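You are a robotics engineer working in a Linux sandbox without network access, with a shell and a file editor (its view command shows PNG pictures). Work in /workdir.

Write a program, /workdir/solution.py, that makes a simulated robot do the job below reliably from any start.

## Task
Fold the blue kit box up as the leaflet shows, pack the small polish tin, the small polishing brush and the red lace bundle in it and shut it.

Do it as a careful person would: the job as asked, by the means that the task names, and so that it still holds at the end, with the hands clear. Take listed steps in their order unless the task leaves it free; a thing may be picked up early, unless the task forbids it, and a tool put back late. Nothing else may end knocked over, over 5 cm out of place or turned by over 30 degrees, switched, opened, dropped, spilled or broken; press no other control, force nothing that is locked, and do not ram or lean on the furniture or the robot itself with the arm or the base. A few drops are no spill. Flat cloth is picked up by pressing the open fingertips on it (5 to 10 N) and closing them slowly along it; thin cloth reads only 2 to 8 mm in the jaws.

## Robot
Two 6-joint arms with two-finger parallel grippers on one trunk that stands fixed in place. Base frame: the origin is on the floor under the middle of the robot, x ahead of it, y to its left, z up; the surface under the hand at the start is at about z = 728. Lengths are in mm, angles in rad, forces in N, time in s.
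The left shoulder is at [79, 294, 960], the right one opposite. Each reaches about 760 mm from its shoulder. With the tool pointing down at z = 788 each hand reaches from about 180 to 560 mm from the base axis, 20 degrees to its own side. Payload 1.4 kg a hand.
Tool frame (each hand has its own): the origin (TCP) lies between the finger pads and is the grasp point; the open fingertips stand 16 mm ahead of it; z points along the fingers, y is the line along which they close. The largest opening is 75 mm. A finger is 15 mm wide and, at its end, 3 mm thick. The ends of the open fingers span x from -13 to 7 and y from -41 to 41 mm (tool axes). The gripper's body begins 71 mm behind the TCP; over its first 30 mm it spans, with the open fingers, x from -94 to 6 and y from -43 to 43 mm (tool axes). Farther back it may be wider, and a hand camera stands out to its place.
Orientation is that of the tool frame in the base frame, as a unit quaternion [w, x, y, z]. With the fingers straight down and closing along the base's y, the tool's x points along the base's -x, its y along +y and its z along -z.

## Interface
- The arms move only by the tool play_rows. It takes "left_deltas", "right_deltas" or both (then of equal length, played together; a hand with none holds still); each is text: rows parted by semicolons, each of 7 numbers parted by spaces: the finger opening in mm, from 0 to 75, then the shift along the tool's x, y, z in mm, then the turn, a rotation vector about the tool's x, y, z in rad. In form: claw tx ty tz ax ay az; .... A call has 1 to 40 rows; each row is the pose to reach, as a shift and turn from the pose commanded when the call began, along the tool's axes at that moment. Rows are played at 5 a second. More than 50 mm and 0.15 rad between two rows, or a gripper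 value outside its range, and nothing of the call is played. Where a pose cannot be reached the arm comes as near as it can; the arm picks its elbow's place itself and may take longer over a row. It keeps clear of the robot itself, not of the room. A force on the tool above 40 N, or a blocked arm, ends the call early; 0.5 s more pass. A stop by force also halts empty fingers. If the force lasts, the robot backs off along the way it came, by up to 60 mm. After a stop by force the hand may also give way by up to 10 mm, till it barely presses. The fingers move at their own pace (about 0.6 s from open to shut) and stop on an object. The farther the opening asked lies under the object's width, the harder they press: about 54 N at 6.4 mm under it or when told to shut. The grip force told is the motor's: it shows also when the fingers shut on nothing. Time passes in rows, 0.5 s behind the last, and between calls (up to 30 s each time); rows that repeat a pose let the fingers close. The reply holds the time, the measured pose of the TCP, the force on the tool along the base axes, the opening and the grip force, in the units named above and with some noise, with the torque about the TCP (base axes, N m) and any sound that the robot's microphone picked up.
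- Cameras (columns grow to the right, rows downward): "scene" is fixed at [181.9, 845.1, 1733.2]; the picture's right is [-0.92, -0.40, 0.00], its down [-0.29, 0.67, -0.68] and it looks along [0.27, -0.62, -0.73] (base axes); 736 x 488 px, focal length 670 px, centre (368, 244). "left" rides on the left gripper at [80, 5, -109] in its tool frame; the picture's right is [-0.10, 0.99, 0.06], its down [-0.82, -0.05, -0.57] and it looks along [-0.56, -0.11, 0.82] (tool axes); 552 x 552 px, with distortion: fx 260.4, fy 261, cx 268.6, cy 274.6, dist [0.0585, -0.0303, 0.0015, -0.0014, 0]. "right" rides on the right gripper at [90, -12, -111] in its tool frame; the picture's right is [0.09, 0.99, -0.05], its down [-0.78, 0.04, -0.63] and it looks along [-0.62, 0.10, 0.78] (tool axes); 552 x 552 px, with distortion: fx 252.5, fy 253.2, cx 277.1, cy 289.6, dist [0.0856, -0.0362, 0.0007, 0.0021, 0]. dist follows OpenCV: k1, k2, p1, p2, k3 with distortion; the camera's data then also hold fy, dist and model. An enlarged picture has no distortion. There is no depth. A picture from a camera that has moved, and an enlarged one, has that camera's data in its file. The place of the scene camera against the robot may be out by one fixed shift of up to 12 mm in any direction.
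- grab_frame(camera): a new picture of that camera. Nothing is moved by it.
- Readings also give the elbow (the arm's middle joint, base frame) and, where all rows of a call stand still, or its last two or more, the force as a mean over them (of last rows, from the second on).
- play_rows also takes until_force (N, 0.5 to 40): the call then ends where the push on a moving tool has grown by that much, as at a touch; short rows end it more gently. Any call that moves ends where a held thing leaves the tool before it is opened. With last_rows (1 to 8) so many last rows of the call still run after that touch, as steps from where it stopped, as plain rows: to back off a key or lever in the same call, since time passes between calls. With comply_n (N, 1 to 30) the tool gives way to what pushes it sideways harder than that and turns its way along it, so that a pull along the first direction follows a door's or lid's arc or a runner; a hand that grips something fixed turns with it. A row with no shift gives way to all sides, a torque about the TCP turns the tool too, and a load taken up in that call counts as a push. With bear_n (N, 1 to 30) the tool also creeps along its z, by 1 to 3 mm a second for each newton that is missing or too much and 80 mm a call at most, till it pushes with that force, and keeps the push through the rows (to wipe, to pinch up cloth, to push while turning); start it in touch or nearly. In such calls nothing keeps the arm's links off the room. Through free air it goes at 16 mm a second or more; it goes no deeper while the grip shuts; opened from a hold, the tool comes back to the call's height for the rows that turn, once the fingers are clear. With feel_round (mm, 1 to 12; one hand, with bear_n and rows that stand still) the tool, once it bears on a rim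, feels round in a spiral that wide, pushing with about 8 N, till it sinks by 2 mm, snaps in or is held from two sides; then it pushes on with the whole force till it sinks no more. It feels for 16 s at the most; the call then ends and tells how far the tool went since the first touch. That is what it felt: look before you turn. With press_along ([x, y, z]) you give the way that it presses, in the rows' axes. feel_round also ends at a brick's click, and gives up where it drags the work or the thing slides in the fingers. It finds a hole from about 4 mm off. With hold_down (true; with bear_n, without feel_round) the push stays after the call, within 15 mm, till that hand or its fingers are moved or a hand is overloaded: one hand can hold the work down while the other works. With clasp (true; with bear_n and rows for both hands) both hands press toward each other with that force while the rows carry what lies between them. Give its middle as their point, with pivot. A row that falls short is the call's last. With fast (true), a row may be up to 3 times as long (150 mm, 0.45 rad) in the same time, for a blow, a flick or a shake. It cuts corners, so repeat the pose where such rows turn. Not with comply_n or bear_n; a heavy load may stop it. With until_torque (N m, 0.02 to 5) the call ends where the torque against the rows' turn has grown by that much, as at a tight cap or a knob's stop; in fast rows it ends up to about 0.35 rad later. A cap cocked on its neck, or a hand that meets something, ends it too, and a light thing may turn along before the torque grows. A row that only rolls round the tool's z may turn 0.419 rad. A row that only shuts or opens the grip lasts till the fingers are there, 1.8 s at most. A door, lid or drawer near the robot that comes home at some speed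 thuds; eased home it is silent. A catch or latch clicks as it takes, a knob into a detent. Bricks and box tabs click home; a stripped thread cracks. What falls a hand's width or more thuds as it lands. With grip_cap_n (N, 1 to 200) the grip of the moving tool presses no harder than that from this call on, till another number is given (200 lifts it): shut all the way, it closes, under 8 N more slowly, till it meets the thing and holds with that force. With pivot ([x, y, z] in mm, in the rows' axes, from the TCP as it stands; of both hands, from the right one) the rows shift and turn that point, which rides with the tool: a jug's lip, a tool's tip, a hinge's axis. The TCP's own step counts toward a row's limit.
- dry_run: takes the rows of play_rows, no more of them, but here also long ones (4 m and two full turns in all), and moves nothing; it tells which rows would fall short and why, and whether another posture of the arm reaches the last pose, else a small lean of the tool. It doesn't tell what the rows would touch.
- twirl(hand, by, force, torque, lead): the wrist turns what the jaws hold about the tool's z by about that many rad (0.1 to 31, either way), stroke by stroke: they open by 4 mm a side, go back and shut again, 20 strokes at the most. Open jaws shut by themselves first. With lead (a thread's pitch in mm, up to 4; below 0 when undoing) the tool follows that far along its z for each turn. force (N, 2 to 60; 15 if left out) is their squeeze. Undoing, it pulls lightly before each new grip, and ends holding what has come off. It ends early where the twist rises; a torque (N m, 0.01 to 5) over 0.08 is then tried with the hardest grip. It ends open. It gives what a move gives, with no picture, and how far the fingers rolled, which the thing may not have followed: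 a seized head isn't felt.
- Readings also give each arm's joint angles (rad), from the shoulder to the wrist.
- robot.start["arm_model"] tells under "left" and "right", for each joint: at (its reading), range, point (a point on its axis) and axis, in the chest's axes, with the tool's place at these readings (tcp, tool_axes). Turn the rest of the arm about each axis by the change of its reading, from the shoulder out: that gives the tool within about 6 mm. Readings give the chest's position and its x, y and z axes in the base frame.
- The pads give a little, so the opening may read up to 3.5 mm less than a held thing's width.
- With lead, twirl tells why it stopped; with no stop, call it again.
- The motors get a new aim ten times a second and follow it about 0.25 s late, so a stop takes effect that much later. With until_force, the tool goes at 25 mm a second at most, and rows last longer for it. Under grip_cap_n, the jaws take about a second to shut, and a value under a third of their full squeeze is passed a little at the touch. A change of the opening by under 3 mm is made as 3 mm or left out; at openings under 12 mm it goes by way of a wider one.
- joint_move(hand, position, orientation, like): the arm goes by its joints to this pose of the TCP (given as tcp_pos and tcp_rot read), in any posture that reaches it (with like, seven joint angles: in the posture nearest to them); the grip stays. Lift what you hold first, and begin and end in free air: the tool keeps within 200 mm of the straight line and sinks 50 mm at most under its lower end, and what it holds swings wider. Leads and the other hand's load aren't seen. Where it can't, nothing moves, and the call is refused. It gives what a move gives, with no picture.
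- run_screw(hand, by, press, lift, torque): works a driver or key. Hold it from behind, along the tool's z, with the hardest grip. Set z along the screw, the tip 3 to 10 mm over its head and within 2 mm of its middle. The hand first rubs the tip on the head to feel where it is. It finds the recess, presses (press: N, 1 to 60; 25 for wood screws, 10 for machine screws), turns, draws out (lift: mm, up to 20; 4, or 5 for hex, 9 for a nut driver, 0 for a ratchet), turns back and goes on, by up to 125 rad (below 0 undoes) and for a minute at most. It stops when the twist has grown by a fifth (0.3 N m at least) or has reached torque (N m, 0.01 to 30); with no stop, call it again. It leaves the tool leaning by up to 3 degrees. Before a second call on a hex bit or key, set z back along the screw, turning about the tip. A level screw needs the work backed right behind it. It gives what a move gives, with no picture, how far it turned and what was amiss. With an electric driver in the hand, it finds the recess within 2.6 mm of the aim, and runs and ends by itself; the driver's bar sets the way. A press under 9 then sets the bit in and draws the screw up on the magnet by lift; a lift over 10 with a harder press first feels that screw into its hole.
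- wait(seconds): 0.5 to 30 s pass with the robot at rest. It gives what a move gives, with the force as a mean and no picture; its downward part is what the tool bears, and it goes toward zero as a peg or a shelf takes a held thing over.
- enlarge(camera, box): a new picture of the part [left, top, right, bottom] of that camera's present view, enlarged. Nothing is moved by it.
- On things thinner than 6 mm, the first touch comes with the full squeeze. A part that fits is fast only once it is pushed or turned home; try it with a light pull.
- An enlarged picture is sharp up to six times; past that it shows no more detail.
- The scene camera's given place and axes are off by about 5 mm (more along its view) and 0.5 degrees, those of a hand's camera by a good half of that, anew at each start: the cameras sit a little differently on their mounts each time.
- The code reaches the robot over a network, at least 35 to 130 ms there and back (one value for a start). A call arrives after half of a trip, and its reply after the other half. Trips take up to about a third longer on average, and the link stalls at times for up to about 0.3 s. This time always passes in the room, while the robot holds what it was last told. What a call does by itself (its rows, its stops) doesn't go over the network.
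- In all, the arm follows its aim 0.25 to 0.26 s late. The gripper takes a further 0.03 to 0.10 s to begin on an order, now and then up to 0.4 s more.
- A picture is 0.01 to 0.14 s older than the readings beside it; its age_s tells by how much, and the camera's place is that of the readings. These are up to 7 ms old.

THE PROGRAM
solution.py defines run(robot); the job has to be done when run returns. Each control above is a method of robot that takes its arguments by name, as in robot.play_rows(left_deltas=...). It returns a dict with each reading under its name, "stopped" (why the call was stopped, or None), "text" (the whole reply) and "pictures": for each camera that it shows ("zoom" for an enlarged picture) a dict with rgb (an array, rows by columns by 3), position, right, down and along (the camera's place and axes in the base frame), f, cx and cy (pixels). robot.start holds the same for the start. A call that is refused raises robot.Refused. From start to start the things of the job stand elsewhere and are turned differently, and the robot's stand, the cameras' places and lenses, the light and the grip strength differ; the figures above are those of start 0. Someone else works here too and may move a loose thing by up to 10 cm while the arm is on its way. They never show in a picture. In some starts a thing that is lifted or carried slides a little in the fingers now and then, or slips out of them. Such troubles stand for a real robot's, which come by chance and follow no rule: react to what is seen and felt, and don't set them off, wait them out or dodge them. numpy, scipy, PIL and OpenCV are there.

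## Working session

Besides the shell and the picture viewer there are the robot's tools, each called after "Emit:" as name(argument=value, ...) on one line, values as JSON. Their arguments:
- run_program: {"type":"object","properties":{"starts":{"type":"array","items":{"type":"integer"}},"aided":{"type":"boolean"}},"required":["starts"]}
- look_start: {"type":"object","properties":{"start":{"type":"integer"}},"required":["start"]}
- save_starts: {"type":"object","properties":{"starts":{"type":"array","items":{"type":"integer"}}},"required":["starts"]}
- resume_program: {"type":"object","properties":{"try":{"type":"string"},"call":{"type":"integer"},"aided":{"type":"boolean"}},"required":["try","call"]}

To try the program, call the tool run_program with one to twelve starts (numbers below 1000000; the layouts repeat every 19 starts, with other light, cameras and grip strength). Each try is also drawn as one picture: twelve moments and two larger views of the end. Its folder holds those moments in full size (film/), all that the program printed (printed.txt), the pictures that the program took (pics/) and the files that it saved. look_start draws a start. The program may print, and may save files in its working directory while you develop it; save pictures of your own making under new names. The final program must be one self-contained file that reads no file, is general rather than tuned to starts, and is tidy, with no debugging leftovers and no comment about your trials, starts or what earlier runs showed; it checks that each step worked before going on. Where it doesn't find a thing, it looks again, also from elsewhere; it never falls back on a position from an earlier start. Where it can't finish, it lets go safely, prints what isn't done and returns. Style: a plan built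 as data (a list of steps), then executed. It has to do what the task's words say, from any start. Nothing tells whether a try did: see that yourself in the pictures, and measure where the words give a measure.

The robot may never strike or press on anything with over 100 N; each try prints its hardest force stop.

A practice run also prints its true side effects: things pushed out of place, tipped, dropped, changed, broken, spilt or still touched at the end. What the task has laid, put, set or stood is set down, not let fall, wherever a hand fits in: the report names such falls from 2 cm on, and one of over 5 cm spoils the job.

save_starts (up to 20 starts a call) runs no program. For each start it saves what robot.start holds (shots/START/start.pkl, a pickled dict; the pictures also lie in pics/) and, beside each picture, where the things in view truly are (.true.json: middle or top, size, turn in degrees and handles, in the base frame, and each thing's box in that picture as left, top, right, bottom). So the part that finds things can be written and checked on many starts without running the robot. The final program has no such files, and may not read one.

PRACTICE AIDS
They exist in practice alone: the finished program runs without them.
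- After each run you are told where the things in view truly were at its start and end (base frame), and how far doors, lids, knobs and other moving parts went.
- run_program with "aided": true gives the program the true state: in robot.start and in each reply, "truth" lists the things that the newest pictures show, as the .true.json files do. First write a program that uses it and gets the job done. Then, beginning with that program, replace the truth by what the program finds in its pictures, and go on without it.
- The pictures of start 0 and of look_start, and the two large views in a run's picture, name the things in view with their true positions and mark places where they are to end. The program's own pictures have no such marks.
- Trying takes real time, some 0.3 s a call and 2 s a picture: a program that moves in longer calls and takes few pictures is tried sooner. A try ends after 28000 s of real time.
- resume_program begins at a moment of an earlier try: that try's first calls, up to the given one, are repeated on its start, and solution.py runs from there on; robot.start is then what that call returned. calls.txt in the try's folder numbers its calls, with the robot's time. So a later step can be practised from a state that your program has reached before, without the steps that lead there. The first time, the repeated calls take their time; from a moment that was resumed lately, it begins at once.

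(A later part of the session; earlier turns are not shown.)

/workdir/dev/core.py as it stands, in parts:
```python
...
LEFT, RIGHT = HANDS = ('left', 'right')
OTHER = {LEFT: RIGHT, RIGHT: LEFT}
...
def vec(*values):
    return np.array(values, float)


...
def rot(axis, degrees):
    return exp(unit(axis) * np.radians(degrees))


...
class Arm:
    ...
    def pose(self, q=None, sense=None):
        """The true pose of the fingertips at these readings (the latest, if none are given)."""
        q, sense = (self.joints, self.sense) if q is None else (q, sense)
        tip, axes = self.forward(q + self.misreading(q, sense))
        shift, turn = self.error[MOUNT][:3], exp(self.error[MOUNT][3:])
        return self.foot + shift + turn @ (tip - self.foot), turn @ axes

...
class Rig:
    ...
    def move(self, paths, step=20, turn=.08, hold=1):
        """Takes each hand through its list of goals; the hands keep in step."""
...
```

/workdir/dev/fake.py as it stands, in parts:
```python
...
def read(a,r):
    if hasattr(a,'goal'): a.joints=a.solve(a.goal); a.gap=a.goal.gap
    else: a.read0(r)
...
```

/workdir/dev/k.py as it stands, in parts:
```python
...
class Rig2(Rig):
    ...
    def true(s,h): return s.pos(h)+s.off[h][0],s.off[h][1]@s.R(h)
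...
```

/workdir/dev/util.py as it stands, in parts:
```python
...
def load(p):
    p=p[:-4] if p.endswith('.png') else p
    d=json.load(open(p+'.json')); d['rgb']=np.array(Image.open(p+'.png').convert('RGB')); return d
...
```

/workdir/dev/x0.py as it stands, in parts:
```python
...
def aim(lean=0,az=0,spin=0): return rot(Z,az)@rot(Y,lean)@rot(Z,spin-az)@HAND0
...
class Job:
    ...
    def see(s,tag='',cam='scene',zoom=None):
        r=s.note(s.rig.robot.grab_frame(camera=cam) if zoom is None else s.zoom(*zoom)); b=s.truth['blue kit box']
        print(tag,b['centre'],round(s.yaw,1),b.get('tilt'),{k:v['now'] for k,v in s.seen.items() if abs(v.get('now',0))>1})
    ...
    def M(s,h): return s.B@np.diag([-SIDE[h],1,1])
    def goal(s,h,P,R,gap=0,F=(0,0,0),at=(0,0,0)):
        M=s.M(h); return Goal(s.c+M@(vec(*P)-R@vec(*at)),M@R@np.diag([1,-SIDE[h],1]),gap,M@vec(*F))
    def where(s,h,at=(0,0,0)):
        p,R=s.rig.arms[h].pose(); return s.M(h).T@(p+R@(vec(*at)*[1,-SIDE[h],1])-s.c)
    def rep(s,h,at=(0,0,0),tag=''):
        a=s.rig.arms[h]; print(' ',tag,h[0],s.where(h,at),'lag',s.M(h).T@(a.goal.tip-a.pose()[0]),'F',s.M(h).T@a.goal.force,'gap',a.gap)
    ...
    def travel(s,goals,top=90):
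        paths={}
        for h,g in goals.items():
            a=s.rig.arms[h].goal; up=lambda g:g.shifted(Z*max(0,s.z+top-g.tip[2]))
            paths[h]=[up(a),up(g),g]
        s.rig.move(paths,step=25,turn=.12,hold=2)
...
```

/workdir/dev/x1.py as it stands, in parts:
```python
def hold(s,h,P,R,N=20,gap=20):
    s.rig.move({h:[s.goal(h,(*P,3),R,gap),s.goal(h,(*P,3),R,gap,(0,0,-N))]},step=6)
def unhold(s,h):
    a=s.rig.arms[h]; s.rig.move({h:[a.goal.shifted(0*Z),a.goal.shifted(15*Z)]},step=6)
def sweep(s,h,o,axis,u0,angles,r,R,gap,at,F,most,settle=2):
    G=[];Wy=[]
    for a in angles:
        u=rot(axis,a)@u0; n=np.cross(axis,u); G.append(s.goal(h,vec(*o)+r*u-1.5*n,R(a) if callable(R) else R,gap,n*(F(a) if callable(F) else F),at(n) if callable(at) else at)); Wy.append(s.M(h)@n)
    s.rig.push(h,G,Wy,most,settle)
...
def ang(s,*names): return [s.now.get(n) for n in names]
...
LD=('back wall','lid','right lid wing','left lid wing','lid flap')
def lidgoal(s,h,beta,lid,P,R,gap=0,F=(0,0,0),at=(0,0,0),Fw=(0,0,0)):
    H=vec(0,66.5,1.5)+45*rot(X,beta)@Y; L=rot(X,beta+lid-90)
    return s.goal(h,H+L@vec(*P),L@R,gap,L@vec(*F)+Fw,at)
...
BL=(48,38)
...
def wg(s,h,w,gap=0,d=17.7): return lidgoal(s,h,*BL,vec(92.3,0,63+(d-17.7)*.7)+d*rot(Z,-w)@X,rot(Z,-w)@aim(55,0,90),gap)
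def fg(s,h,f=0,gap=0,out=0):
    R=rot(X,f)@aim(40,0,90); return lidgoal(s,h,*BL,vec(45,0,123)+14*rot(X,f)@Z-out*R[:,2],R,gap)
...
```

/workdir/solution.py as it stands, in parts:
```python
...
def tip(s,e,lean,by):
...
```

```bash
cd /workdir/dev; cat flat.py; cat mk.py; cat fake.py; cat last.py; cat util.py; cat ../runs/038_start6/printed.txt
```

```text
from scipy.spatial.transform import Rotation as Rot
import cv2
T=3.0
def mirror(poly): return [(-x,y) for x,y in reversed(poly)]
def both(half): return half+mirror(half)
WING=[(92.3,118),(98,119.5),(104,123),(110,128.5),(116,136),(129,159),(129,213.5),(92.3,227.5)]
PANELS={
 'base':(None,(0,0),(1,0),both([(96.5,-66.5),(96.5,66.5)])),
 'front wall':('base',(0,-66.5),(-1,0),both([(98,-111.5),(98,-66.5)])),
 'wall top':('front wall',(0,-111.5),(-1,0),both([(94,-118.5),(94,-111.5)])),
 'inner wall':('wall top',(0,-118.5),(-1,0),both([(36,-160.6),(38,-163.6),(68,-163.6),(70,-160.6),(90.3,-160.6),(94,-118.5)])),
 'back wall':('base',(0,66.5),(1,0),both([(96.5,66.5),(96.5,111.5)])),
 'lid':('back wall',(0,111.5),(1,0),both([(92.3,111.5),(92.3,234.5)])),
 'lid flap':('lid',(0,234.5),(1,0),both([(87,234.5),(76,270.8)])),
}
for name,sg in (('right',1),('left',-1)):
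    m=(lambda p:p) if sg>0 else mirror
    PANELS[name+' side']=('base',(96.5*sg,0),(0,-sg),m([(96.5,-63.5),(141.5,-63.5),(141.5,63.5),(96.5,63.5)]))
    PANELS[name+' front ear']=(name+' side',(0,-63.2),(-1,0),m([(99.6,-121.3),(129.5,-121.3),(139.7,-102),(139.7,-63.2),(99.6,-63.2)]))
    PANELS[name+' back ear']=(name+' side',(0,63.2),(1,0),m([(99.6,63.2),(139.7,63.2),(139.7,96),(129.5,115.3),(99.6,115.3)]))
    PANELS[name+' lid wing']=('lid',(92.3*sg,0),(0,-sg),m(WING))
def project(pic,P):
    d=np.asarray(P,float)-np.array(pic['position'])
    z=d@np.array(pic['along']); zz=np.maximum(z,1.0); x=np.clip(d@np.array(pic['right'])/zz,-50,50); y=np.clip(d@np.array(pic['down'])/zz,-50,50)
    if pic.get('dist') is not None:
        k1,k2,p1,p2,k3=pic['dist']; r2=np.minimum(x*x+y*y,2.2); g=1+k1*r2+k2*r2**2+k3*r2**3; on=r2<2.2
        x,y=x*g+on*(2*p1*x*y+p2*(r2+2*x*x)), y*g+on*(p1*(r2+2*y*y)+2*p2*x*y)
    return np.stack([pic['cx']+pic['f']*x-PX,pic['cy']+pic.get('fy',pic['f'])*y-PX],-1)
PX=0.5
def inside(poly,pts):
    poly=np.asarray(poly,float); a=poly; b=np.roll(poly,-1,0); x=pts[:,None,0]; y=pts[:,None,1]
    cr=((a[:,1]>y)!=(b[:,1]>y))&(x<a[:,0]+(y-a[:,1])*(b[:,0]-a[:,0])/np.where(b[:,1]==a[:,1],1,b[:,1]-a[:,1]))
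    return cr.sum(1)%2==1
def outline(step=4.0):
    out=[]
    polys=[(n,v[3]) for n,v in PANELS.items()]
    slot=[(35,-61.7),(35,-57.2),(71,-57.2),(71,-61.7)]
    for k,(n,poly) in enumerate(polys+[('base',slot),('base',mirror(slot))]):
        poly=np.array(poly,float)
        for a,b in zip(poly,np.roll(poly,-1,0)):
            L=np.linalg.norm(b-a); t=(b-a)/L; nrm=np.array([t[1],-t[0]]); m=int(L/step)
            for j in range(m):
                p=a+(b-a)*(j+.5)/m
                if k>=len(polys) or not any(inside(q,np.array([p+nrm*d for d in (1,3,5)])).any() for _,q in polys): out.append((n,p,nrm))
    return out
OUT=outline()
def cardness(rgb):
    f=cv2.GaussianBlur(rgb.astype(np.float32),(0,0),0.8); R,B=f[...,0],f[...,2]
    wood=(R>1.2*B)&(R>40); k=np.median(B[wood]/R[wood]) if wood.sum()>500 else .5
    return B-k*R,np.log((B+6)/(R+6))
def samp(img,uv): return cv2.remap(img,uv[...,0].astype(np.float32),uv[...,1].astype(np.float32),cv2.INTER_LINEAR,borderMode=cv2.BORDER_REPLICATE)
def fit_flat(pic,c,B,pivot,ranges=(30,30,20,12,8,5,3,3),dbg=None):
    m,lr=cardness(pic['rgb']); H,Wd=m.shape
    P0=np.array([[*p,T] for _,p,_ in OUT])@B.T+c; N0=np.array([[*n,0] for _,_,n in OUT])@B.T; T0=np.cross(B[:,2],N0)
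    x=np.zeros(6); tr=lambda x,P:(P-pivot)@Rot.from_rotvec(x[3:]).as_matrix().T+pivot+x[:3]
    for rg in ranges:
        uv=project(pic,tr(x,P0)); t=project(pic,tr(x,P0+T0))-uv; o=project(pic,tr(x,P0+N0))-uv
        n=np.stack([t[:,1],-t[:,0]],1); n/=np.linalg.norm(n,axis=1)[:,None]+1e-9; n*=np.sign((n*o).sum(1))[:,None]
        ok=(uv>3).all(1)&(uv[:,0]<Wd-3)&(uv[:,1]<H-3)
        s=np.arange(-rg-2,rg+2.1,.5); L=uv[:,None]+n[:,None]*s[None,:,None]; v=samp(m,L); l=samp(lr,L)
        g=(v[:,2:-6]-v[:,6:-2])/(v[:,:-8]+10)*(l[:,:-8]>0.4)*(l[:,8:]<0.3)
        if rg>6:
            far=samp(lr,L[:,4:-4]+n[:,None]*6); g=g*(far<-0.1)
        j=np.argmax(g*(1-0.5*(s[4:-4]/rg)**2),1); j=np.clip(j,1,g.shape[1]-2); i=np.arange(len(j)); a,b,d=g[i,j-1],g[i,j],g[i,j+1]
        ok&=b>0.25; off=s[4:-4][j]+.5*np.clip((a-d)/(2*(a-2*b+d)-1e-9),-1,1)
        tgt=uv+n*off[:,None]
        for it in range(4):
            res=lambda x:((project(pic,tr(x,P0[ok]))-tgt[ok])*n[ok]).sum(1)
            r=res(x); J=np.stack([(res(x+e*h)-r)/h for e,h in zip(np.eye(6),[.01]*3+[1e-4]*3)],1)
            sc=max(rg/4,.6); w=1/(1+(r/sc)**2)**2/sc**2*.1
            Pr=np.diag(1/np.array([10,10,10,.07,.07,.07])**2); A=J.T@(J*w[:,None])+Pr
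            x=x-np.linalg.solve(A,J.T@(w*r)+Pr@x)
    if dbg is not None:
        im=pic['rgb'].copy()
        for p,k in zip(project(pic,tr(x,P0)),ok): cv2.circle(im,(int(round(p[0])),int(round(p[1]))),1,(0,255,0) if k else (255,0,0),-1)
        dbg.append(im)
    return x,A-Pr,(np.abs(r)<1).sum(),np.median(np.abs(r))
"""mk.py file... [@run:step]  -> solution.py (optionally with a checkpoint embedded)"""
import sys,pickle,base64,glob
src=''; st='\nSTATE=None\n'
for a in sys.argv[1:]:
    if a[0]=='@':
        r,k=a[1:].split(':'); d=glob.glob(f'/workdir/runs/{int(r):03d}_*')[0] if r.isdigit() else '/workdir/runs/'+r; j,n=pickle.load(open(f'{d}/ck{k}.pkl','rb'))
        st=f'\nSTATE={base64.b64encode(pickle.dumps(j))!r}\nSTATE_AT=({n},{k})\n'; print('resume',d.split('/')[-1],'call',n)
    else: src+=open(f'/workdir/dev/{a}.py').read()
open('/workdir/solution.py','w').write(src+st); compile(src,'s','exec')
"""offline dry check of solution.py with an ideal robot: fake.py cx [z]"""
import sys,pickle,numpy as np,os,collections
sys.path.insert(0,'/workdir'); os.chdir('/tmp')
import solution as S
cx=float(sys.argv[1]); z=float(sys.argv[2]) if len(sys.argv)>2 else 730
st=pickle.load(open('/workdir/shots/6/start.pkl','rb'))
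tr=[dict(name='blue kit box',centre=[cx,0,z+1.5],yaw=-90,foot_top_z=[z,z+3])]+[dict(name='blue kit box '+n,now={'back wall':55,'lid':35}.get(n,0),axis=[0,1,0]) for n in S.PANELS]
class R:
    Refused=KeyError; start=dict(st,truth=tr)
    def __init__(s):
        s.r=dict(s.start,stopped=None); s.a={h:S.Arm(h,st) for h in S.HANDS}
    def play_rows(s,**kw): return s.r
    wait=joint_move=grab_frame=enlarge=play_rows
S.Arm.read0=S.Arm.read
def read(a,r):
    if hasattr(a,'goal'): a.joints=a.solve(a.goal); a.gap=a.goal.gap
    else: a.read0(r)
S.Arm.read=read
def cal(s): s.scene=st['pictures']['scene']
S.PLAN[0]=(cal,)
S.print=lambda *a,**k: print(*a) if a and isinstance(a[0],str) and ('!!' in a[0] or '##' in a[0]) else 0
S.run(R())
import sys,glob
from util import *
d=sorted(glob.glob('/workdir/runs/*'))[-1] if len(sys.argv)<5 else glob.glob('/workdir/runs/%03d_*'%int(sys.argv[4]))[0]
f=sorted(glob.glob(d+'/pics/*.png'))[-int(sys.argv[1]):]; print(d,[x.split('/')[-1] for x in f])
sheet(f,'/tmp/s.png',int(sys.argv[2]),float(sys.argv[3]))
import json, numpy as np, cv2
from PIL import Image
def load(p):
    p=p[:-4] if p.endswith('.png') else p
    d=json.load(open(p+'.json')); d['rgb']=np.array(Image.open(p+'.png').convert('RGB')); return d
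def project(pic,P):
    P=np.asarray(P,float); d=P-np.array(pic['position'])
    z=d@np.array(pic['along']); x=d@np.array(pic['right'])/z; y=d@np.array(pic['down'])/z
    if pic.get('dist') is not None:
        k1,k2,p1,p2,k3=pic['dist']; r2=x*x+y*y; g=1+k1*r2+k2*r2**2+k3*r2**3
        x,y=x*g+2*p1*x*y+p2*(r2+2*x*x), y*g+p1*(r2+2*y*y)+2*p2*x*y
    return np.stack([pic['cx']+pic['f']*x,pic['cy']+pic.get('fy',pic['f'])*y],-1)
def rect(pic,c,yaw,xr,yr,s):
    a=np.radians(yaw); ex=np.array([np.cos(a),np.sin(a),0]); ey=np.array([-np.sin(a),np.cos(a),0])
    X,Y=np.meshgrid(np.arange(xr[0],xr[1],1/s),np.arange(yr[1],yr[0],-1/s))
    uv=project(pic,np.array(c)+X[...,None]*ex+Y[...,None]*ey).astype(np.float32)
    return cv2.remap(pic['rgb'],uv[...,0]-.5,uv[...,1]-.5,cv2.INTER_CUBIC)
def sheet(files,out,cols=3,scale=1.0,crop=None):
    ims=[Image.open(f).convert('RGB') if isinstance(f,str) else Image.fromarray(f) for f in files]
    if crop: ims=[i.crop(crop) for i in ims]
    ims=[i.resize((int(i.size[0]*scale),int(i.size[1]*scale)),Image.LANCZOS) for i in ims]
    w=max(i.size[0] for i in ims);h=max(i.size[1] for i in ims)
    W=Image.new('RGB',(cols*w,h*((len(ims)+cols-1)//cols)))
    for k,i in enumerate(ims): W.paste(i,((k%cols)*w,(k//cols)*h))
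    W.save(out)
## 12 wings
  [48.7, 37.1, 122.8, 1.5, -0.0] r [76.3 84.7 98.4] lag [5.8 1.8 0.4] F [0. 0. 0.] gap 2.2
  [46.7, 38.5, 59.2, 125.2, -0.0] r [100.7  81.7  96.9] lag [0.4 4.  1.9] F [0. 0. 0.] gap 2.2
## 13 takeflap left
  !! left body 254 table 192 [-0.2, 0.93, 0.58, 1.59, -0.72, -1.27]
  [47.7, 37.5, 68.4, 69.5, 0.6] l [ 44.4 106.4 180.6] lag [ 0.6 -0.2 -9. ] F [0. 0. 0.] gap 1.9
## 14 pinch right
  (60, [48.1, 37.5, 68.4, 69.5, 0.6]) r [105.5 106.5 108.8] lag [ 0.1  0.1 -2.3] F [0. 0. 0.] gap 50.2
  (75, [48.4, 37.5, 78.6, 69.5, 0.8]) r [100.1 104.3 106.4] lag [-0.1 -0.5  0.2] F [-1. -0.  0.] gap 50.2
  (90, [48.4, 37.5, 91.7, 69.5, 0.8]) r [ 93.4  99.3 103.4] lag [0.4 3.3 3.3] F [-2. -0.  0.] gap 50.2
  (105, [46.9, 38.7, 100.3, 69.5, 1.1]) r [ 87.2  89.6 104.4] lag [-0.2  0.4  3.2] F [-2.9  0.   0. ] gap 27.1
  (120, [45.7, 39.5, 104.3, 69.5, 1.4]) r [ 83.4  90.6 105.1] lag [-3.7 -0.4  2.5] F [-2.6 -0.   0. ] gap 27.4
  (135, [44.0, 40.4, 110.5, 69.5, 2.2]) r [ 79.8  91.4 103.6] lag [-7.   0.5  3.9] F [-2.1  0.   0. ] gap 23.5
  (148, [42.0, 42.0, 115.2, 69.5, 2.4]) r [ 77.5  94.2 102.7] lag [-9.   0.1  4.6] F [-1.6 -0.   0. ] gap 18.7
  [37.8, 48.0, 119.9, 69.5, 2.8] r [70.3 98.8 99.1] lag [-18.3  -4.1   8.2] F [0. 0. 0.] gap 16.3
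 [388.0, 41.0, 743.0] -90.0 2 {'lid flap': 2.4, 'left lid wing': 69.5, 'lid': 42.2, 'right lid wing': 69.4, 'left back ear': 87.4, 'back wall': 42.2, 'left side': 89.2, 'right back ear': 90.2, 'wall top': 84.4, 'right side': 89.6, 'inner wall': 94.7}
## 15 takeflap right
  [43.4, 41.9, 69.4, 69.5, 1.0] r [ 44.5 108.7 170.9] lag [ 0.5 -2.5  0.7] F [0. 0. 0.] gap 2.2
## 16 pinch left
  !! left body 259 table 136 [0.09, 0.87, 1.02, 1.55, -1.14, -1.73]
  (60, [43.2, 42.3, 69.4, 69.5, 1.0]) l [106.2 105.6 104.1] lag [-0.6  1.   2.3] F [0. 0. 0.] gap 50.2
  (75, [43.2, 42.3, 69.4, 74.6, 1.0]) l [ 99.7 105.  104.5] lag [ 0.2 -1.2  2.1] F [-1.  0.  0.] gap 50.2
  (90, [43.1, 42.4, 69.4, 88.9, 0.9]) l [ 92.3 102.7 105. ] lag [ 1.5 -0.1  1.7] F [-2.  0.  0.] gap 50.2
  (105, [42.2, 43.0, 69.4, 94.0, 0.9]) l [ 85.6  88.4 106.2] lag [1.4 1.5 1.4] F [-2.9  0.   0. ] gap 27.1
  (120, [41.3, 43.1, 69.4, 94.8, 1.3]) l [ 81.1  89.8 105.8] lag [-1.3  0.4  1.7] F [-2.6  0.   0. ] gap 27.1
  (135, [40.5, 43.4, 69.4, 95.8, 1.6]) l [ 78.2  90.6 105. ] lag [-5.4  1.2  2.5] F [-2.1 -0.   0. ] gap 23.0
  (148, [40.1, 42.9, 69.4, 106.3, 2.3]) l [ 74.6  93.9 106.3] lag [-6.1  0.4  0.9] F [-1.6  0.   0. ] gap 19.2
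  [37.3, 47.7, 69.4, 110.8, 3.3] l [ 67.8  97.7 100. ] lag [-15.8  -3.    7.2] F [0. 0. 0.] gap 16.3
  !! left body 251 table 59 [0.09, 0.88, 0.94, 1.63, -1.14, -1.73]
Traceback (most recent call last):
  File "solution.py", line 433, in run
    print('##',k,f.__name__,*args); f(job,*args)
                                    ~^^^^^^^^^^^
  File "solution.py", line 563, in pinch
    s.rig.move({h:[lidgoal(s,h,*BL,(60,-18,72),R,60),lidgoal(s,h,*BL,(130,-18,90),R,60),lidgoal(s,h,*BL,(150,0,170),R,50)]},step=8,hold=3); s.see('',h)
    ~~~~~~~~~~^^^^^^^^^^^^^^^^^^^^^^^^^^^^^^^^^^^^^^^^^^^^^^^^^^^^^^^^^^^^^^^^^^^^^^^^^^^^^^^^^^^^^^^^^^^^^^^^^^^^^^^^^^^^^^^^^^^^^^^^^^^^
  File "solution.py", line 235, in move
    self.play(orders)
    ~~~~~~~~~^^^^^^^^
  File "solution.py", line 428, in play
    pl(o)
    ~~^^^
  File "solution.py", line 259, in play
    raise Failed(f'a move was cut short ({reply["stopped"] or short[0]})')
<run_path>.Failed: a move was cut short (left hand out of reach, approached as far as the arm can: row 22 (row 22: joint 4 at its end (1 is at the shoulder); short by 8.0 mm and 0.0 rad))
```

View /workdir/runs/038_start6/film.png

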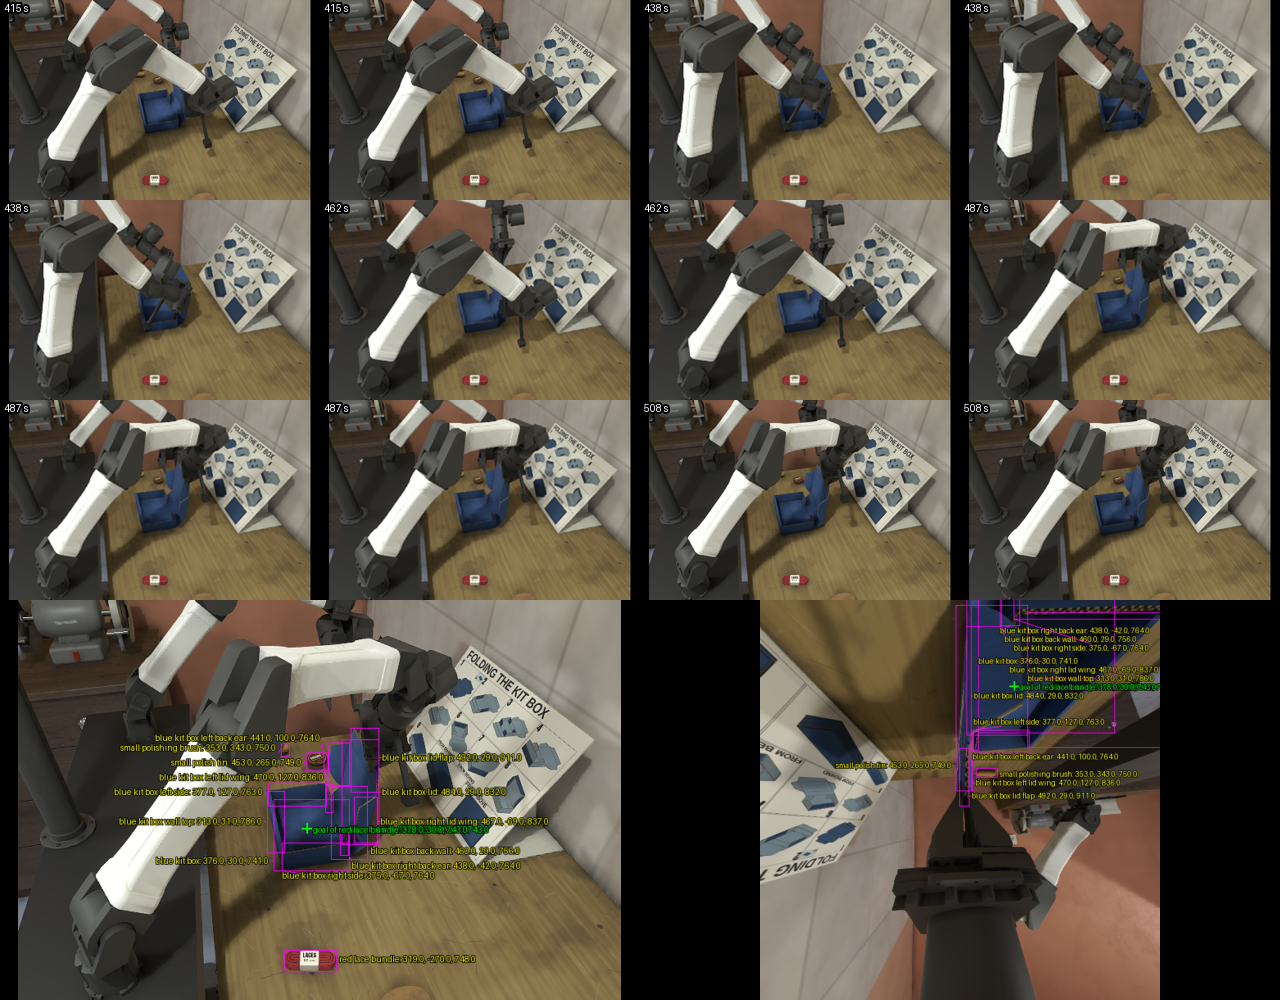

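```bash
cd /workdir; python3 - <<'E'
import json
d=json.load(open('shots/6/pics/000_scene.true.json'))
for t in (d if isinstance(d,list) else d.get('things',d)):
    if any(k in t['name'] for k in ('lid','inner','back wall')) or t['name']=='blue kit box' or 'goal' in t['name'] or 'tin' in t['name']: print(t)
E
ls runs/038_start6; cat runs/038_start6/calls.txt | tail -40 | cut -c1-100 | head -12
```

```text
{'name': 'blue kit box', 'centre': [394.0, 36.0, 741.0], 'size': [193.0, 133.0, 3.0], 'yaw': -90.0, 'tilt': 0, 'foot_top_z': [739.0, 742.0], 'box': [315, 239, 414, 326]}
{'name': 'small polish tin', 'centre': [453.0, 265.0, 749.0], 'size': [51.0, 51.0, 19.0], 'yaw': 18.0, 'tilt': 0, 'foot_top_z': [739.0, 758.0], 'box': [354, 186, 378, 208]}
{'name': 'blue kit box inner wall', 'centre': [254.0, 37.0, 741.0], 'handles': [[239.0, 37.0, 741.0]], 'moves': 'turns', 'axis': [0.01, 1.0, 0.0], 'pivot': [276.0, 37.0, 741.0], 'now': 0.0, 'shut_open': [90.0, 0.0], 'box': [262, 254, 300, 333]}
{'name': 'blue kit box back wall', 'centre': [483.0, 35.0, 741.0], 'moves': 'turns', 'axis': [-0.01, -1.0, 0.0], 'pivot': [461.0, 35.0, 741.0], 'now': -0.0, 'shut_open': [90.0, 0.0], 'box': [386, 235, 441, 312]}
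{'name': 'blue kit box left lid wing', 'centre': [571.0, 143.0, 741.0], 'handles': [[581.0, 155.0, 741.0]], 'moves': 'turns', 'axis': [1.0, -0.01, 0.0], 'pivot': [568.0, 126.0, 741.0], 'now': 0.0, 'shut_open': [90.0, 0.0], 'box': [412, 218, 467, 236]}
calls.txt
ck13.pkl
ck14.pkl
ck15.pkl
ck16.pkl
film
film.png
pics
printed.txt
solution.py
206 409.6 s play_rows
207 412.2 s wait
208 414.6 s play_rows
209 414.8 s enlarge
210 423.5 s play_rows
211 424.3 s play_rows
212 433.1 s play_rows
213 433.9 s play_rows
214 437.6 s play_rows
215 439.2 s play_rows
216 442.9 s play_rows
217 445.3 s play_rows
```

```bash
cd /workdir/dev; cat > x2.py <<'E'
def pinch(s,h,last=13):
    R=aim(60,0,90); o=OTHER[h]; A=s.rig.arms; og=A[o].goal
    if h==RIGHT: s.rig.move({h:[wg(s,h,68,16)]},hold=3); s.rig.move({h:[wg(s,h,68,16,55),lidgoal(s,h,*BL,(135,-30,85),aim(60,-30,60),30)]})
    else: s.rig.move({h:[fg(s,h,0,30)]},hold=3); s.rig.move({h:[fg(s,h,0,30,60),lidgoal(s,h,*BL,(150,-10,130),aim(45,0,90),38)]})
    s.rig.move({h:[lidgoal(s,h,*BL,(120,-10,75),R,38)]},hold=3); F=0; ex=s.M(h)@X
    for x,y,gap,dF in (102,-10,38,0),(93,-10,38,2),(85,-12,34,2),(76,-14,34,1),(66,-14,34,0),(56,-14,34,0),(50,-14,34,0):
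        F+=dF; g=lidgoal(s,h,*BL,(x-.6*F,y,74),R,gap,(-F,0,0))
        s.rig.move({h:[g],o:[replace(og,force=F*ex)]},step=5,hold=2); s.rep(h,tag=(x,ang(s,*LD),s.where(o)))
        F=np.clip(F+.3*(A[h].pose()[0]-g.tip)@ex,0,8)
    s.rig.move({h:[lidgoal(s,h,*BL,(50,1.5-last/2,74),R,last)],o:[og]},step=5,hold=15); s.rep(h,tag=ang(s,*LD))
    if h==LEFT: unpinch(s,h)
def unpinch(s,h):
    R=aim(60,0,90)
    s.rig.move({h:[lidgoal(s,h,*BL,(55,-18,74),R,60),lidgoal(s,h,*BL,(130,-18,85),R,60),lidgoal(s,h,*BL,(150,-10,130),aim(45,0,90),50)]},step=8,hold=3); s.see('',h)
def flap(s,h,top=120):
    for f in range(20,top+1,20):
        s.rig.move({h:[fg(s,h,f)]},hold=2); s.rep(h,tag=(f,ang(s,*LD)))
    s.rig.move({h:[fg(s,h,f) for f in (top-20,top-40,top*.55)]},hold=2); s.see('',zoom=((0,60,80),110))
PLAN=PLAN[:14]+[(pinch,RIGHT),(pinch,LEFT),(takeflap,LEFT),(flap,LEFT)]
E
python3 mk.py core flat x0 x1 x2; python3 fake.py 395 | tail -22;  python3 mk.py core flat x0 x1 x2 @38:14
```

```text
## 5 ears right
## 6 ears left
## 7 tip -1 17 48
## 8 roll right
  !! right body 4 table 86 
## 9 squeeze right
  !! arms -1
  !! arms -0
  !! arms -3
  !! arms -7
## 10 tip 1 37 46
  !! arms -6
## 11 back right
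## 12 wings
## 13 takeflap left
## 14 pinch right
## 15 pinch left
## 16 takeflap left
## 17 flap left
  !! left body 52 table 89 [-0.59, 0.94, 2.42, -1.88, -0.11, -1.63]
  !! left body 54 table 42 [-0.56, 1.29, 2.16, -2.23, -0.19, -1.81]
  !! left body 52 table 54 [-0.58, 0.71, 2.49, -1.55, -0.12, -1.51]
resume 038_start6 call 218
```

```bash
cd /workdir/dev
cat > x2.py <<'E'
def lift_wing(s,h,N=10,x0=92.3,L=36.7,y=172):
    o=OTHER[h]; RH=aim(35,-45,90); at=(3,1.5,0); T=rot(X,18); name=h+' lid wing'
    s.travel({o:s.goal(o,(20,150,20),RH,20),h:s.goal(h,(x0+L+9,y,25),T@aim(0,0,0),0)},75)
    hold(s,o,(20,150),RH,28)
    def arc(a,F,Ft,r=0):
        u=rot(-Y,a)@X; n=np.cross(-Y,u); return s.goal(h,vec(x0,y,1.5)+(L+r-.35*F)*u-1.5*n,rot(Y,-a*.5)@T@aim(0,0,0),0,-F*u+Ft*n,at)
    s.rig.move({h:[arc(0,0,0,7),arc(0,0,-1,5)]},step=5)
    s.rig.move({h:[arc(0,2,-1),arc(0,4,-1.5)]},step=4); s.rig.move({h:[arc(0,N,-4)]},step=4); print(s.where(h,at),end=' ')
    for a in range(0,45,6):
        s.rig.move({h:[arc(a,N,min(a*.24,4.9))]},step=5,hold=0); e=s.now.get(name,-1); d=rot(Y,e)@(s.where(h,at)-[x0,0,1.5]); print('%.0f:%.1f/%.1f'%(e,L-d[0],d[2]+1.5),end=' ')
        if d[0]<L-10: break
    else: s.rig.move({h:[arc(30,N*.7,2.5),arc(18,2,0),arc(18,0,0,10)]},step=5)
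    s.see('rel',h)
def wing(s,h,x0=92.3,L=36.7,y=180):
    T=rot(X,12); R=T@aim(45,0,0); at=(0,-15,0); gap=30; e=x0+L; name=h+' lid wing'
    s.rig.move({h:[s.goal(h,(e+9,y,40),T@aim(20,0,0),gap,at=at),s.goal(h,(e+9,y,8),R,gap,at=at)]},turn=.12)
    s.rig.move({h:[s.goal(h,(e+7,y,2),R,gap,(0,0,-.5),at),s.goal(h,(e-9,y,2),R,gap,(-1,0,-.5),at)]},step=5); s.rep(h,at,s.now.get(name))
    sweep(s,h,(x0,y,1.5),-Y,X,(12,30,50,70,90),L-10,R,gap,at,5,14,0); s.rep(h,at,s.now.get(name))
    s.rig.move({h:[s.goal(h,(x0+15,y,26),R,gap,(-1,0,0),at),s.goal(h,(e-13,y,18),R,gap,at=at),s.goal(h,(e+9,y,22),R,gap,at=at),s.goal(h,(e+4,y,15),R,0),s.goal(h,(e-10,y,15),R,0)]},step=8)
    R=lambda a:rot(X,20)@aim(np.clip(170-a,15,45),0,0)
    for A in [45,70,90],[110,128],[145,160],[170]:
        sweep(s,h,(x0,y,1.5),-Y,X,A,L-8,R,0,(0,1.5,0),lambda a:a/25,12,0); s.rep(h,tag=s.now.get(name))
    s.rig.read(s.rig.robot.wait(seconds=3)); s.rep(h,tag=s.now.get(name))
    s.rig.move({h:[s.goal(h,vec(x0,y,1.5)+(L-6)*rot(-Y,b)@X,R(b)) for b in range(160,60,-15)]},step=5); s.see('rel',h)
    unhold(s,OTHER[h])
PLAN=PLAN[:10]+[(lift_wing,RIGHT),(wing,RIGHT),(lift_wing,LEFT),(wing,LEFT)]
E
python3 mk.py core flat x0 x1 x2; python3 fake.py 400 | tail -22;  python3 mk.py core flat x0 x1 x2 @32:10
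```

```text
## 5 ears right
## 6 ears left
## 7 tip -1 17 48
## 8 roll right
## 9 squeeze right
  !! arms -1
  !! arms -0
  !! arms -2
  !! arms -7
## 10 lift_wing right
  !! arms -18
  !! right body 155 table 73 [0.43, 1.47, 0.28, 1.2, -0.36, -0.35]
  !! right body 151 table 74 [0.44, 1.49, 0.24, 1.24, -0.41, -0.36]
  !! right body 149 table 73 [0.46, 1.49, 0.24, 1.27, -0.46, -0.37]
  !! right body 151 table 73 [0.42, 1.45, 0.32, 1.17, -0.36, -0.35]
## 11 wing right
## 12 lift_wing left
  !! left body 155 table 73 [-0.43, 1.47, 0.28, 1.2, 0.36, 0.35]
  !! left body 151 table 74 [-0.44, 1.49, 0.24, 1.24, 0.41, 0.36]
  !! left body 149 table 73 [-0.46, 1.49, 0.24, 1.27, 0.46, 0.37]
  !! left body 151 table 73 [-0.42, 1.45, 0.32, 1.17, 0.36, 0.35]
## 13 wing left
resume 032_start6 call 179
```

```bash
cd /workdir/dev; sed -i 's/T=rot(X,18); name/T=rot(X,28); name/; s/RH=aim(35,-45,90); at=(3/RH=aim(40,-35,90); at=(3/' x2.py; python3 mk.py core flat x0 x1 x2; python3 fake.py 400 | tail -8;  python3 mk.py core flat x0 x1 x2 @32:10
```

```text
  !! arms -0
  !! arms -2
  !! arms -7
## 10 lift_wing right
  !! arms -10
## 11 wing right
## 12 lift_wing left
## 13 wing left
resume 032_start6 call 179
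```

Emit:
resume_program(try="032_start6", call=179, aided=true)

```text
start 6: the program crashed; ended at 419 s after 37 calls; force stops 0; side effects: kit box lid is still touched; picture: runs/039_start6/film.png
truly, at the start (base frame, mm): blue kit box middle [394.0, 36.0, 741.0], turned -90.0 degrees; small polish tin middle [453.0, 265.0, 749.0], turned 18.0 degrees; blue kit box inside top [396.0, 36.0, 742.0], turned -90.0 degrees; small polishing brush middle [353.0, 343.0, 750.0], turned 163.0 degrees; red lace bundle middle [319.0, -270.0, 748.0], turned -14.0 degrees; blue kit box right front ear middle [302.0, -83.0, 741.0], turned to -0.0 degrees (shut 90.0, open 0.0); blue kit box wall top middle [279.0, 37.0, 741.0], turned to -0.0 degrees (shut 90.0, open 0.0); blue kit box inner wall middle [254.0, 37.0, 741.0], turned to 0.0 degrees (shut 90.0, open 0.0); blue kit box front wall middle [305.0, 36.0, 741.0], turned to -0.0 degrees (shut 90.0, open 0.0); blue kit box left front ear middle [303.0, 155.0, 741.0], turned to -0.0 degrees (shut 90.0, open 0.0); blue kit box right side middle [393.0, -83.0, 741.0], turned to 0.0 degrees (shut 90.0, open 0.0); blue kit box left side middle [395.0, 155.0, 741.0], turned to 0.0 degrees (shut 90.0, open 0.0); blue kit box left back ear middle [484.0, 154.0, 741.0], turned to 0.0 degrees (shut 90.0, open 0.0); blue kit box right back ear middle [482.0, -84.0, 741.0], turned to 0.0 degrees (shut 90.0, open 0.0); blue kit box back wall middle [483.0, 35.0, 741.0], turned to -0.0 degrees (shut 90.0, open 0.0); blue kit box left lid wing middle [571.0, 143.0, 741.0], turned to 0.0 degrees (shut 90.0, open 0.0)
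truly, at the end (base frame, mm): blue kit box middle [399.0, 35.0, 741.0], turned -91.0 degrees; small polish tin middle [453.0, 265.0, 749.0], turned 18.0 degrees; blue kit box inside top [401.0, 35.0, 742.0], turned -91.0 degrees; small polishing brush middle [353.0, 343.0, 750.0], turned 163.0 degrees; red lace bundle middle [319.0, -270.0, 748.0], turned -14.0 degrees; blue kit box lid middle [572.0, 33.0, 741.0], turned to 0.0 degrees (shut 90.0, open 0.0); blue kit box left lid wing middle [577.0, 141.0, 741.0], turned to 0.2 degrees (shut 90.0, open 0.0); blue kit box back wall middle [488.0, 34.0, 741.0], turned to -0.1 degrees (shut 90.0, open 0.0); blue kit box right back ear middle [461.0, -37.0, 764.0], turned to 90.3 degrees (shut 90.0, open 0.0); blue kit box right lid wing middle [574.0, -76.0, 743.0], turned to 7.4 degrees (shut 90.0, open 0.0); blue kit box left back ear middle [465.0, 106.0, 764.0], turned to 87.4 degrees (shut 90.0, open 0.0); blue kit box lid flap middle [652.0, 31.0, 741.0], turned to 0.0 degrees (shut 90.0, open 0.0); blue kit box right side middle [398.0, -62.0, 763.0], turned to 89.1 degrees (shut 90.0, open 0.0); blue kit box left side middle [401.0, 132.0, 763.0], turned to 89.2 degrees (shut 90.0, open 0.0); blue kit box inner wall middle [339.0, 36.0, 764.0], turned to 94.7 degrees (shut 90.0, open 0.0); blue kit box wall top middle [336.0, 36.0, 786.0], turned to 84.4 degrees (shut 90.0, open 0.0)
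truly, parts that move: blue kit box right front ear turns from 90 (shut) to 0 (open) degrees: -0 at the start, -0 to 89.6 on the way, 89.6 at the end; blue kit box wall top turns from 90 (shut) to 0 (open) degrees: -0 at the start, -0 to 84.4 on the way, 84.4 at the end; blue kit box inner wall turns from 90 (shut) to 0 (open) degrees: 0 at the start, 0 to 94.7 on the way, 94.7 at the end; blue kit box front wall turns from 90 (shut) to 0 (open) degrees: -0 at the start, -0 to 89.4 on the way, 89.4 at the end; blue kit box left front ear turns from 90 (shut) to 0 (open) degrees: -0 at the start, -0 to 89.6 on the way, 89.6 at the end; blue kit box right side turns from 90 (shut) to 0 (open) degrees: 0 at the start, 0 to 89.1 on the way, 89.1 at the end; blue kit box left side turns from 90 (shut) to 0 (open) degrees: 0 at the start, 0 to 89.2 on the way, 89.2 at the end; blue kit box left back ear turns from 90 (shut) to 0 (open) degrees: 0 at the start, 0 to 87.4 on the way, 87.4 at the end
## 10 lift_wing right
  !! arms -2
[125.4 168.4   0.8] 0:3.8/2.0 5:3.7/1.8 9:4.2/3.0 17:4.8/3.2 20:4.3/3.3 26:4.5/3.3 27:5.0/2.8 28:4.8/2.3 rel [396.0, 35.0, 741.0] -91.0 0 {'right lid wing': 8.1, 'left back ear': 87.4, 'right back ear': 90.3, 'left side': 89.2, 'right side': 89.1, 'inner wall': 94.7, 'left front ear': 89.6}
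## 11 wing right
  7.4 r [126.3 180.7   3. ] lag [-6.2 -0.9 -0.9] F [-1.  -0.  -0.5] gap 30.0
  11.2 r [ 93.7 177.1  24.9] lag [0.1 2.7 3.4] F [ 0.2 -0.3 -0.5] gap 30.0
  7.4 r [ 87.3 179.9  32.9] lag [ 7.6  0.4 -3.7] F [-1.5  0.3 -0.2] gap 0.0
  7.4 r [ 78.  172.7  16.8] lag [-1.1  7.7  7.3] F [-1.  -0.1 -2.5] gap 0.0
  7.4 r [ 66.1 170.3   3.5] lag [1.2 9.9 8.8] F [ 0.1  0.4 -3.6] gap 0.0
  7.4 r [ 63.6 169.    2.9] lag [ 2.1 11.1  4.7] F [-1.2  0.  -6.7] gap 0.0
  7.4 r [ 63.6 169.    2.9] lag [ 2.1 11.1  4.7] F [-1.2  0.  -6.7] gap 0.0
rel [396.0, 35.0, 741.0] -91.0 0 {'right lid wing': 7.4, 'left back ear': 87.4, 'right back ear': 90.3, 'left side': 89.2, 'right side': 89.1, 'inner wall': 94.7, 'left front ear': 89.6}
## 12 lift_wing left
Traceback (most recent call last):
  File "solution.py", line 433, in run
    print('##',k,f.__name__,*args); f(job,*args)
                                    ~^^^^^^^^^^^
  File "solution.py", line 568, in lift_wing
    hold(s,o,(20,150),RH,28)
    ~~~~^^^^^^^^^^^^^^^^^^^^
  File "solution.py", line 436, in hold
    s.rig.move({h:[s.goal(h,(*P,3),R,gap),s.goal(h,(*P,3),R,gap,(0,0,-N))]},step=6)
    ~~~~~~~~~~^^^^^^^^^^^^^^^^^^^^^^^^^^^^^^^^^^^^^^^^^^^^^^^^^^^^^^^^^^^^^^^^^^^^^
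  File "solution.py", line 235, in move
    self.play(orders)
    ~~~~~~~~~^^^^^^^^
  File "solution.py", line 428, in play
    pl(o)
    ~~^^^
  File "solution.py", line 259, in play
    raise Failed(f'a move was cut short ({reply["stopped"] or short[0]})')
<run_path>.Failed: a move was cut short (stopped in row 18 (right hand): the arm was blocked (hand on something outside); the commanded pose is now the measured one)
```

```bash
cd /workdir/dev
cat > x2.py <<'E'
def wgoal(s,h,b,w,gap=0,off=(0,0,0),y=178):
    T=rot(X,b); return s.goal(h,vec(0,66.5,1.5)+T@(vec(92.3,y-66.5,0)+off+20*rot(-Y,w)@X),T@aim(90-w,0,0)@rot(Y,10),gap)
def wings(s,b=18):
    s.travel({h:wgoal(s,h,b,35,50,(25,0,-8)) for h in HANDS})
    s.rig.move({h:[wgoal(s,h,b,35,50,(-8,0,-12))] for h in HANDS},step=10); s.rep(RIGHT,tag=ang(s,*LD))
    s.rig.move({h:[wgoal(s,h,b,35,30,(-3,0,-9)),wgoal(s,h,b,35,15,(0,0,-4)),wgoal(s,h,b,35,0)] for h in HANDS},hold=4); s.rep(RIGHT,tag=ang(s,*LD)); s.rep(LEFT)
    for W in [(60,35),(80,35),(105,35)],[(85,55),(65,75),(55,90),(55,105)]:
        s.rig.move({h:[wgoal(s,h,b,w[h==LEFT]) for w in W] for h in HANDS},hold=6); s.rep(RIGHT,tag=ang(s,*LD))
    s.rig.move({h:[wgoal(s,h,b,w[h==LEFT]) for w in ((57,80),(57,57))] for h in HANDS})
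    s.rig.move({h:[wgoal(s,h,b,57,14)] for h in HANDS},hold=3); s.rig.move({h:[wgoal(s,h,b,57,14,(22,0,34))] for h in HANDS}); s.see('',RIGHT)
def wing(s,h,x0=92.3,L=36.7,y=180):
    o=OTHER[h]; RH=aim(42,-30,90); e=x0+L; name=h+' lid wing'; P=lambda b,n:vec(25,66.5,1.5)+rot(X,b)@vec(0,70,n)
    R=lambda a:rot(X,22)@aim(np.clip(170-a,20,45),0,0)
    s.travel({o:s.goal(o,P(18,15),RH,0),h:s.goal(h,(e+15,y,50),R(0),0)})
    s.rig.move({o:[s.goal(o,P(9,1.5),RH,0)]},step=6); hold(s,o,(25,136.5),RH,16,0); s.rep(o,tag=ang(s,*LD))
    s.rig.move({h:[s.goal(h,(e+6,y,14),R(0),0),s.goal(h,(e-10,y,14),R(0),0)]},step=8)
    for A in [45,70,90],[110,128],[145,160]:
        sweep(s,h,(x0,y,1.5),-Y,X,A,L-9,R,0,(0,1.5,0),lambda a:(a-45)/16,12,0 if A[0]<140 else 2); s.rep(h,tag=ang(s,*LD))
    s.rig.read(s.rig.robot.wait(seconds=3)); s.rep(h,tag=s.now.get(name))
    s.rig.move({h:[s.goal(h,vec(x0,y,1.5)+(L-7)*rot(-Y,b)@X,R(b)) for b in range(150,50,-15)]},step=5)
    s.rig.move({h:[s.goal(h,(e+15,y,40),R(0),0)]})
    s.rig.move({o:[s.goal(o,P(0,1.5),RH,0),s.goal(o,P(9,1.5),RH,0),s.goal(o,P(18,15),RH,0)]},step=6); s.see('rel',h)
PLAN=PLAN[:11]+[(wings,),(wing,RIGHT),(wing,LEFT)]
E
python3 mk.py core flat x0 x1 x2; python3 fake.py 400 | tail -8;  python3 mk.py core flat x0 x1 x2 @33:11; python3 -c "
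import sys; sys.path.insert(0,'..')
from solution import *
print(aim(0,0,0)@rot(Y,10))"
```

```text
  !! right body 161 table 47 [0.09, 1.56, 0.24, 1.2, 0.93, 0.09]
  !! left body 163 table 55 [-0.09, 1.56, 0.24, 1.2, -0.93, -0.09]
  !! right body 159 table 62 [0.45, 1.43, 0.24, 1.47, -0.29, -0.52]
  !! left body 159 table 62 [-0.45, 1.43, 0.24, 1.47, 0.29, 0.52]
  !! right body 162 table 87 [0.26, 1.38, 0.34, 1.2, 0.32, -0.2]
  !! left body 162 table 90 [-0.26, 1.37, 0.36, 1.19, -0.32, 0.2]
## 12 wing right
## 13 wing left
resume 033_start6 call 192
[[ 0.  -1.   0. ]
 [-1.   0.  -0.2]
 [ 0.2  0.  -1. ]]
```

```bash
cd /workdir/dev; sed -i 's/@rot(Y,10),gap)/@rot(Y,-12),gap)/' x2.py; python3 mk.py core flat x0 x1 x2; python3 fake.py 400 | tail -6;  python3 mk.py core flat x0 x1 x2 @33:11
```

```text
  !! arms -7
## 10 tip 1 37 46
  !! arms -6
## 11 wings
## 12 wing right
## 13 wing left
resume 033_start6 call 192
```

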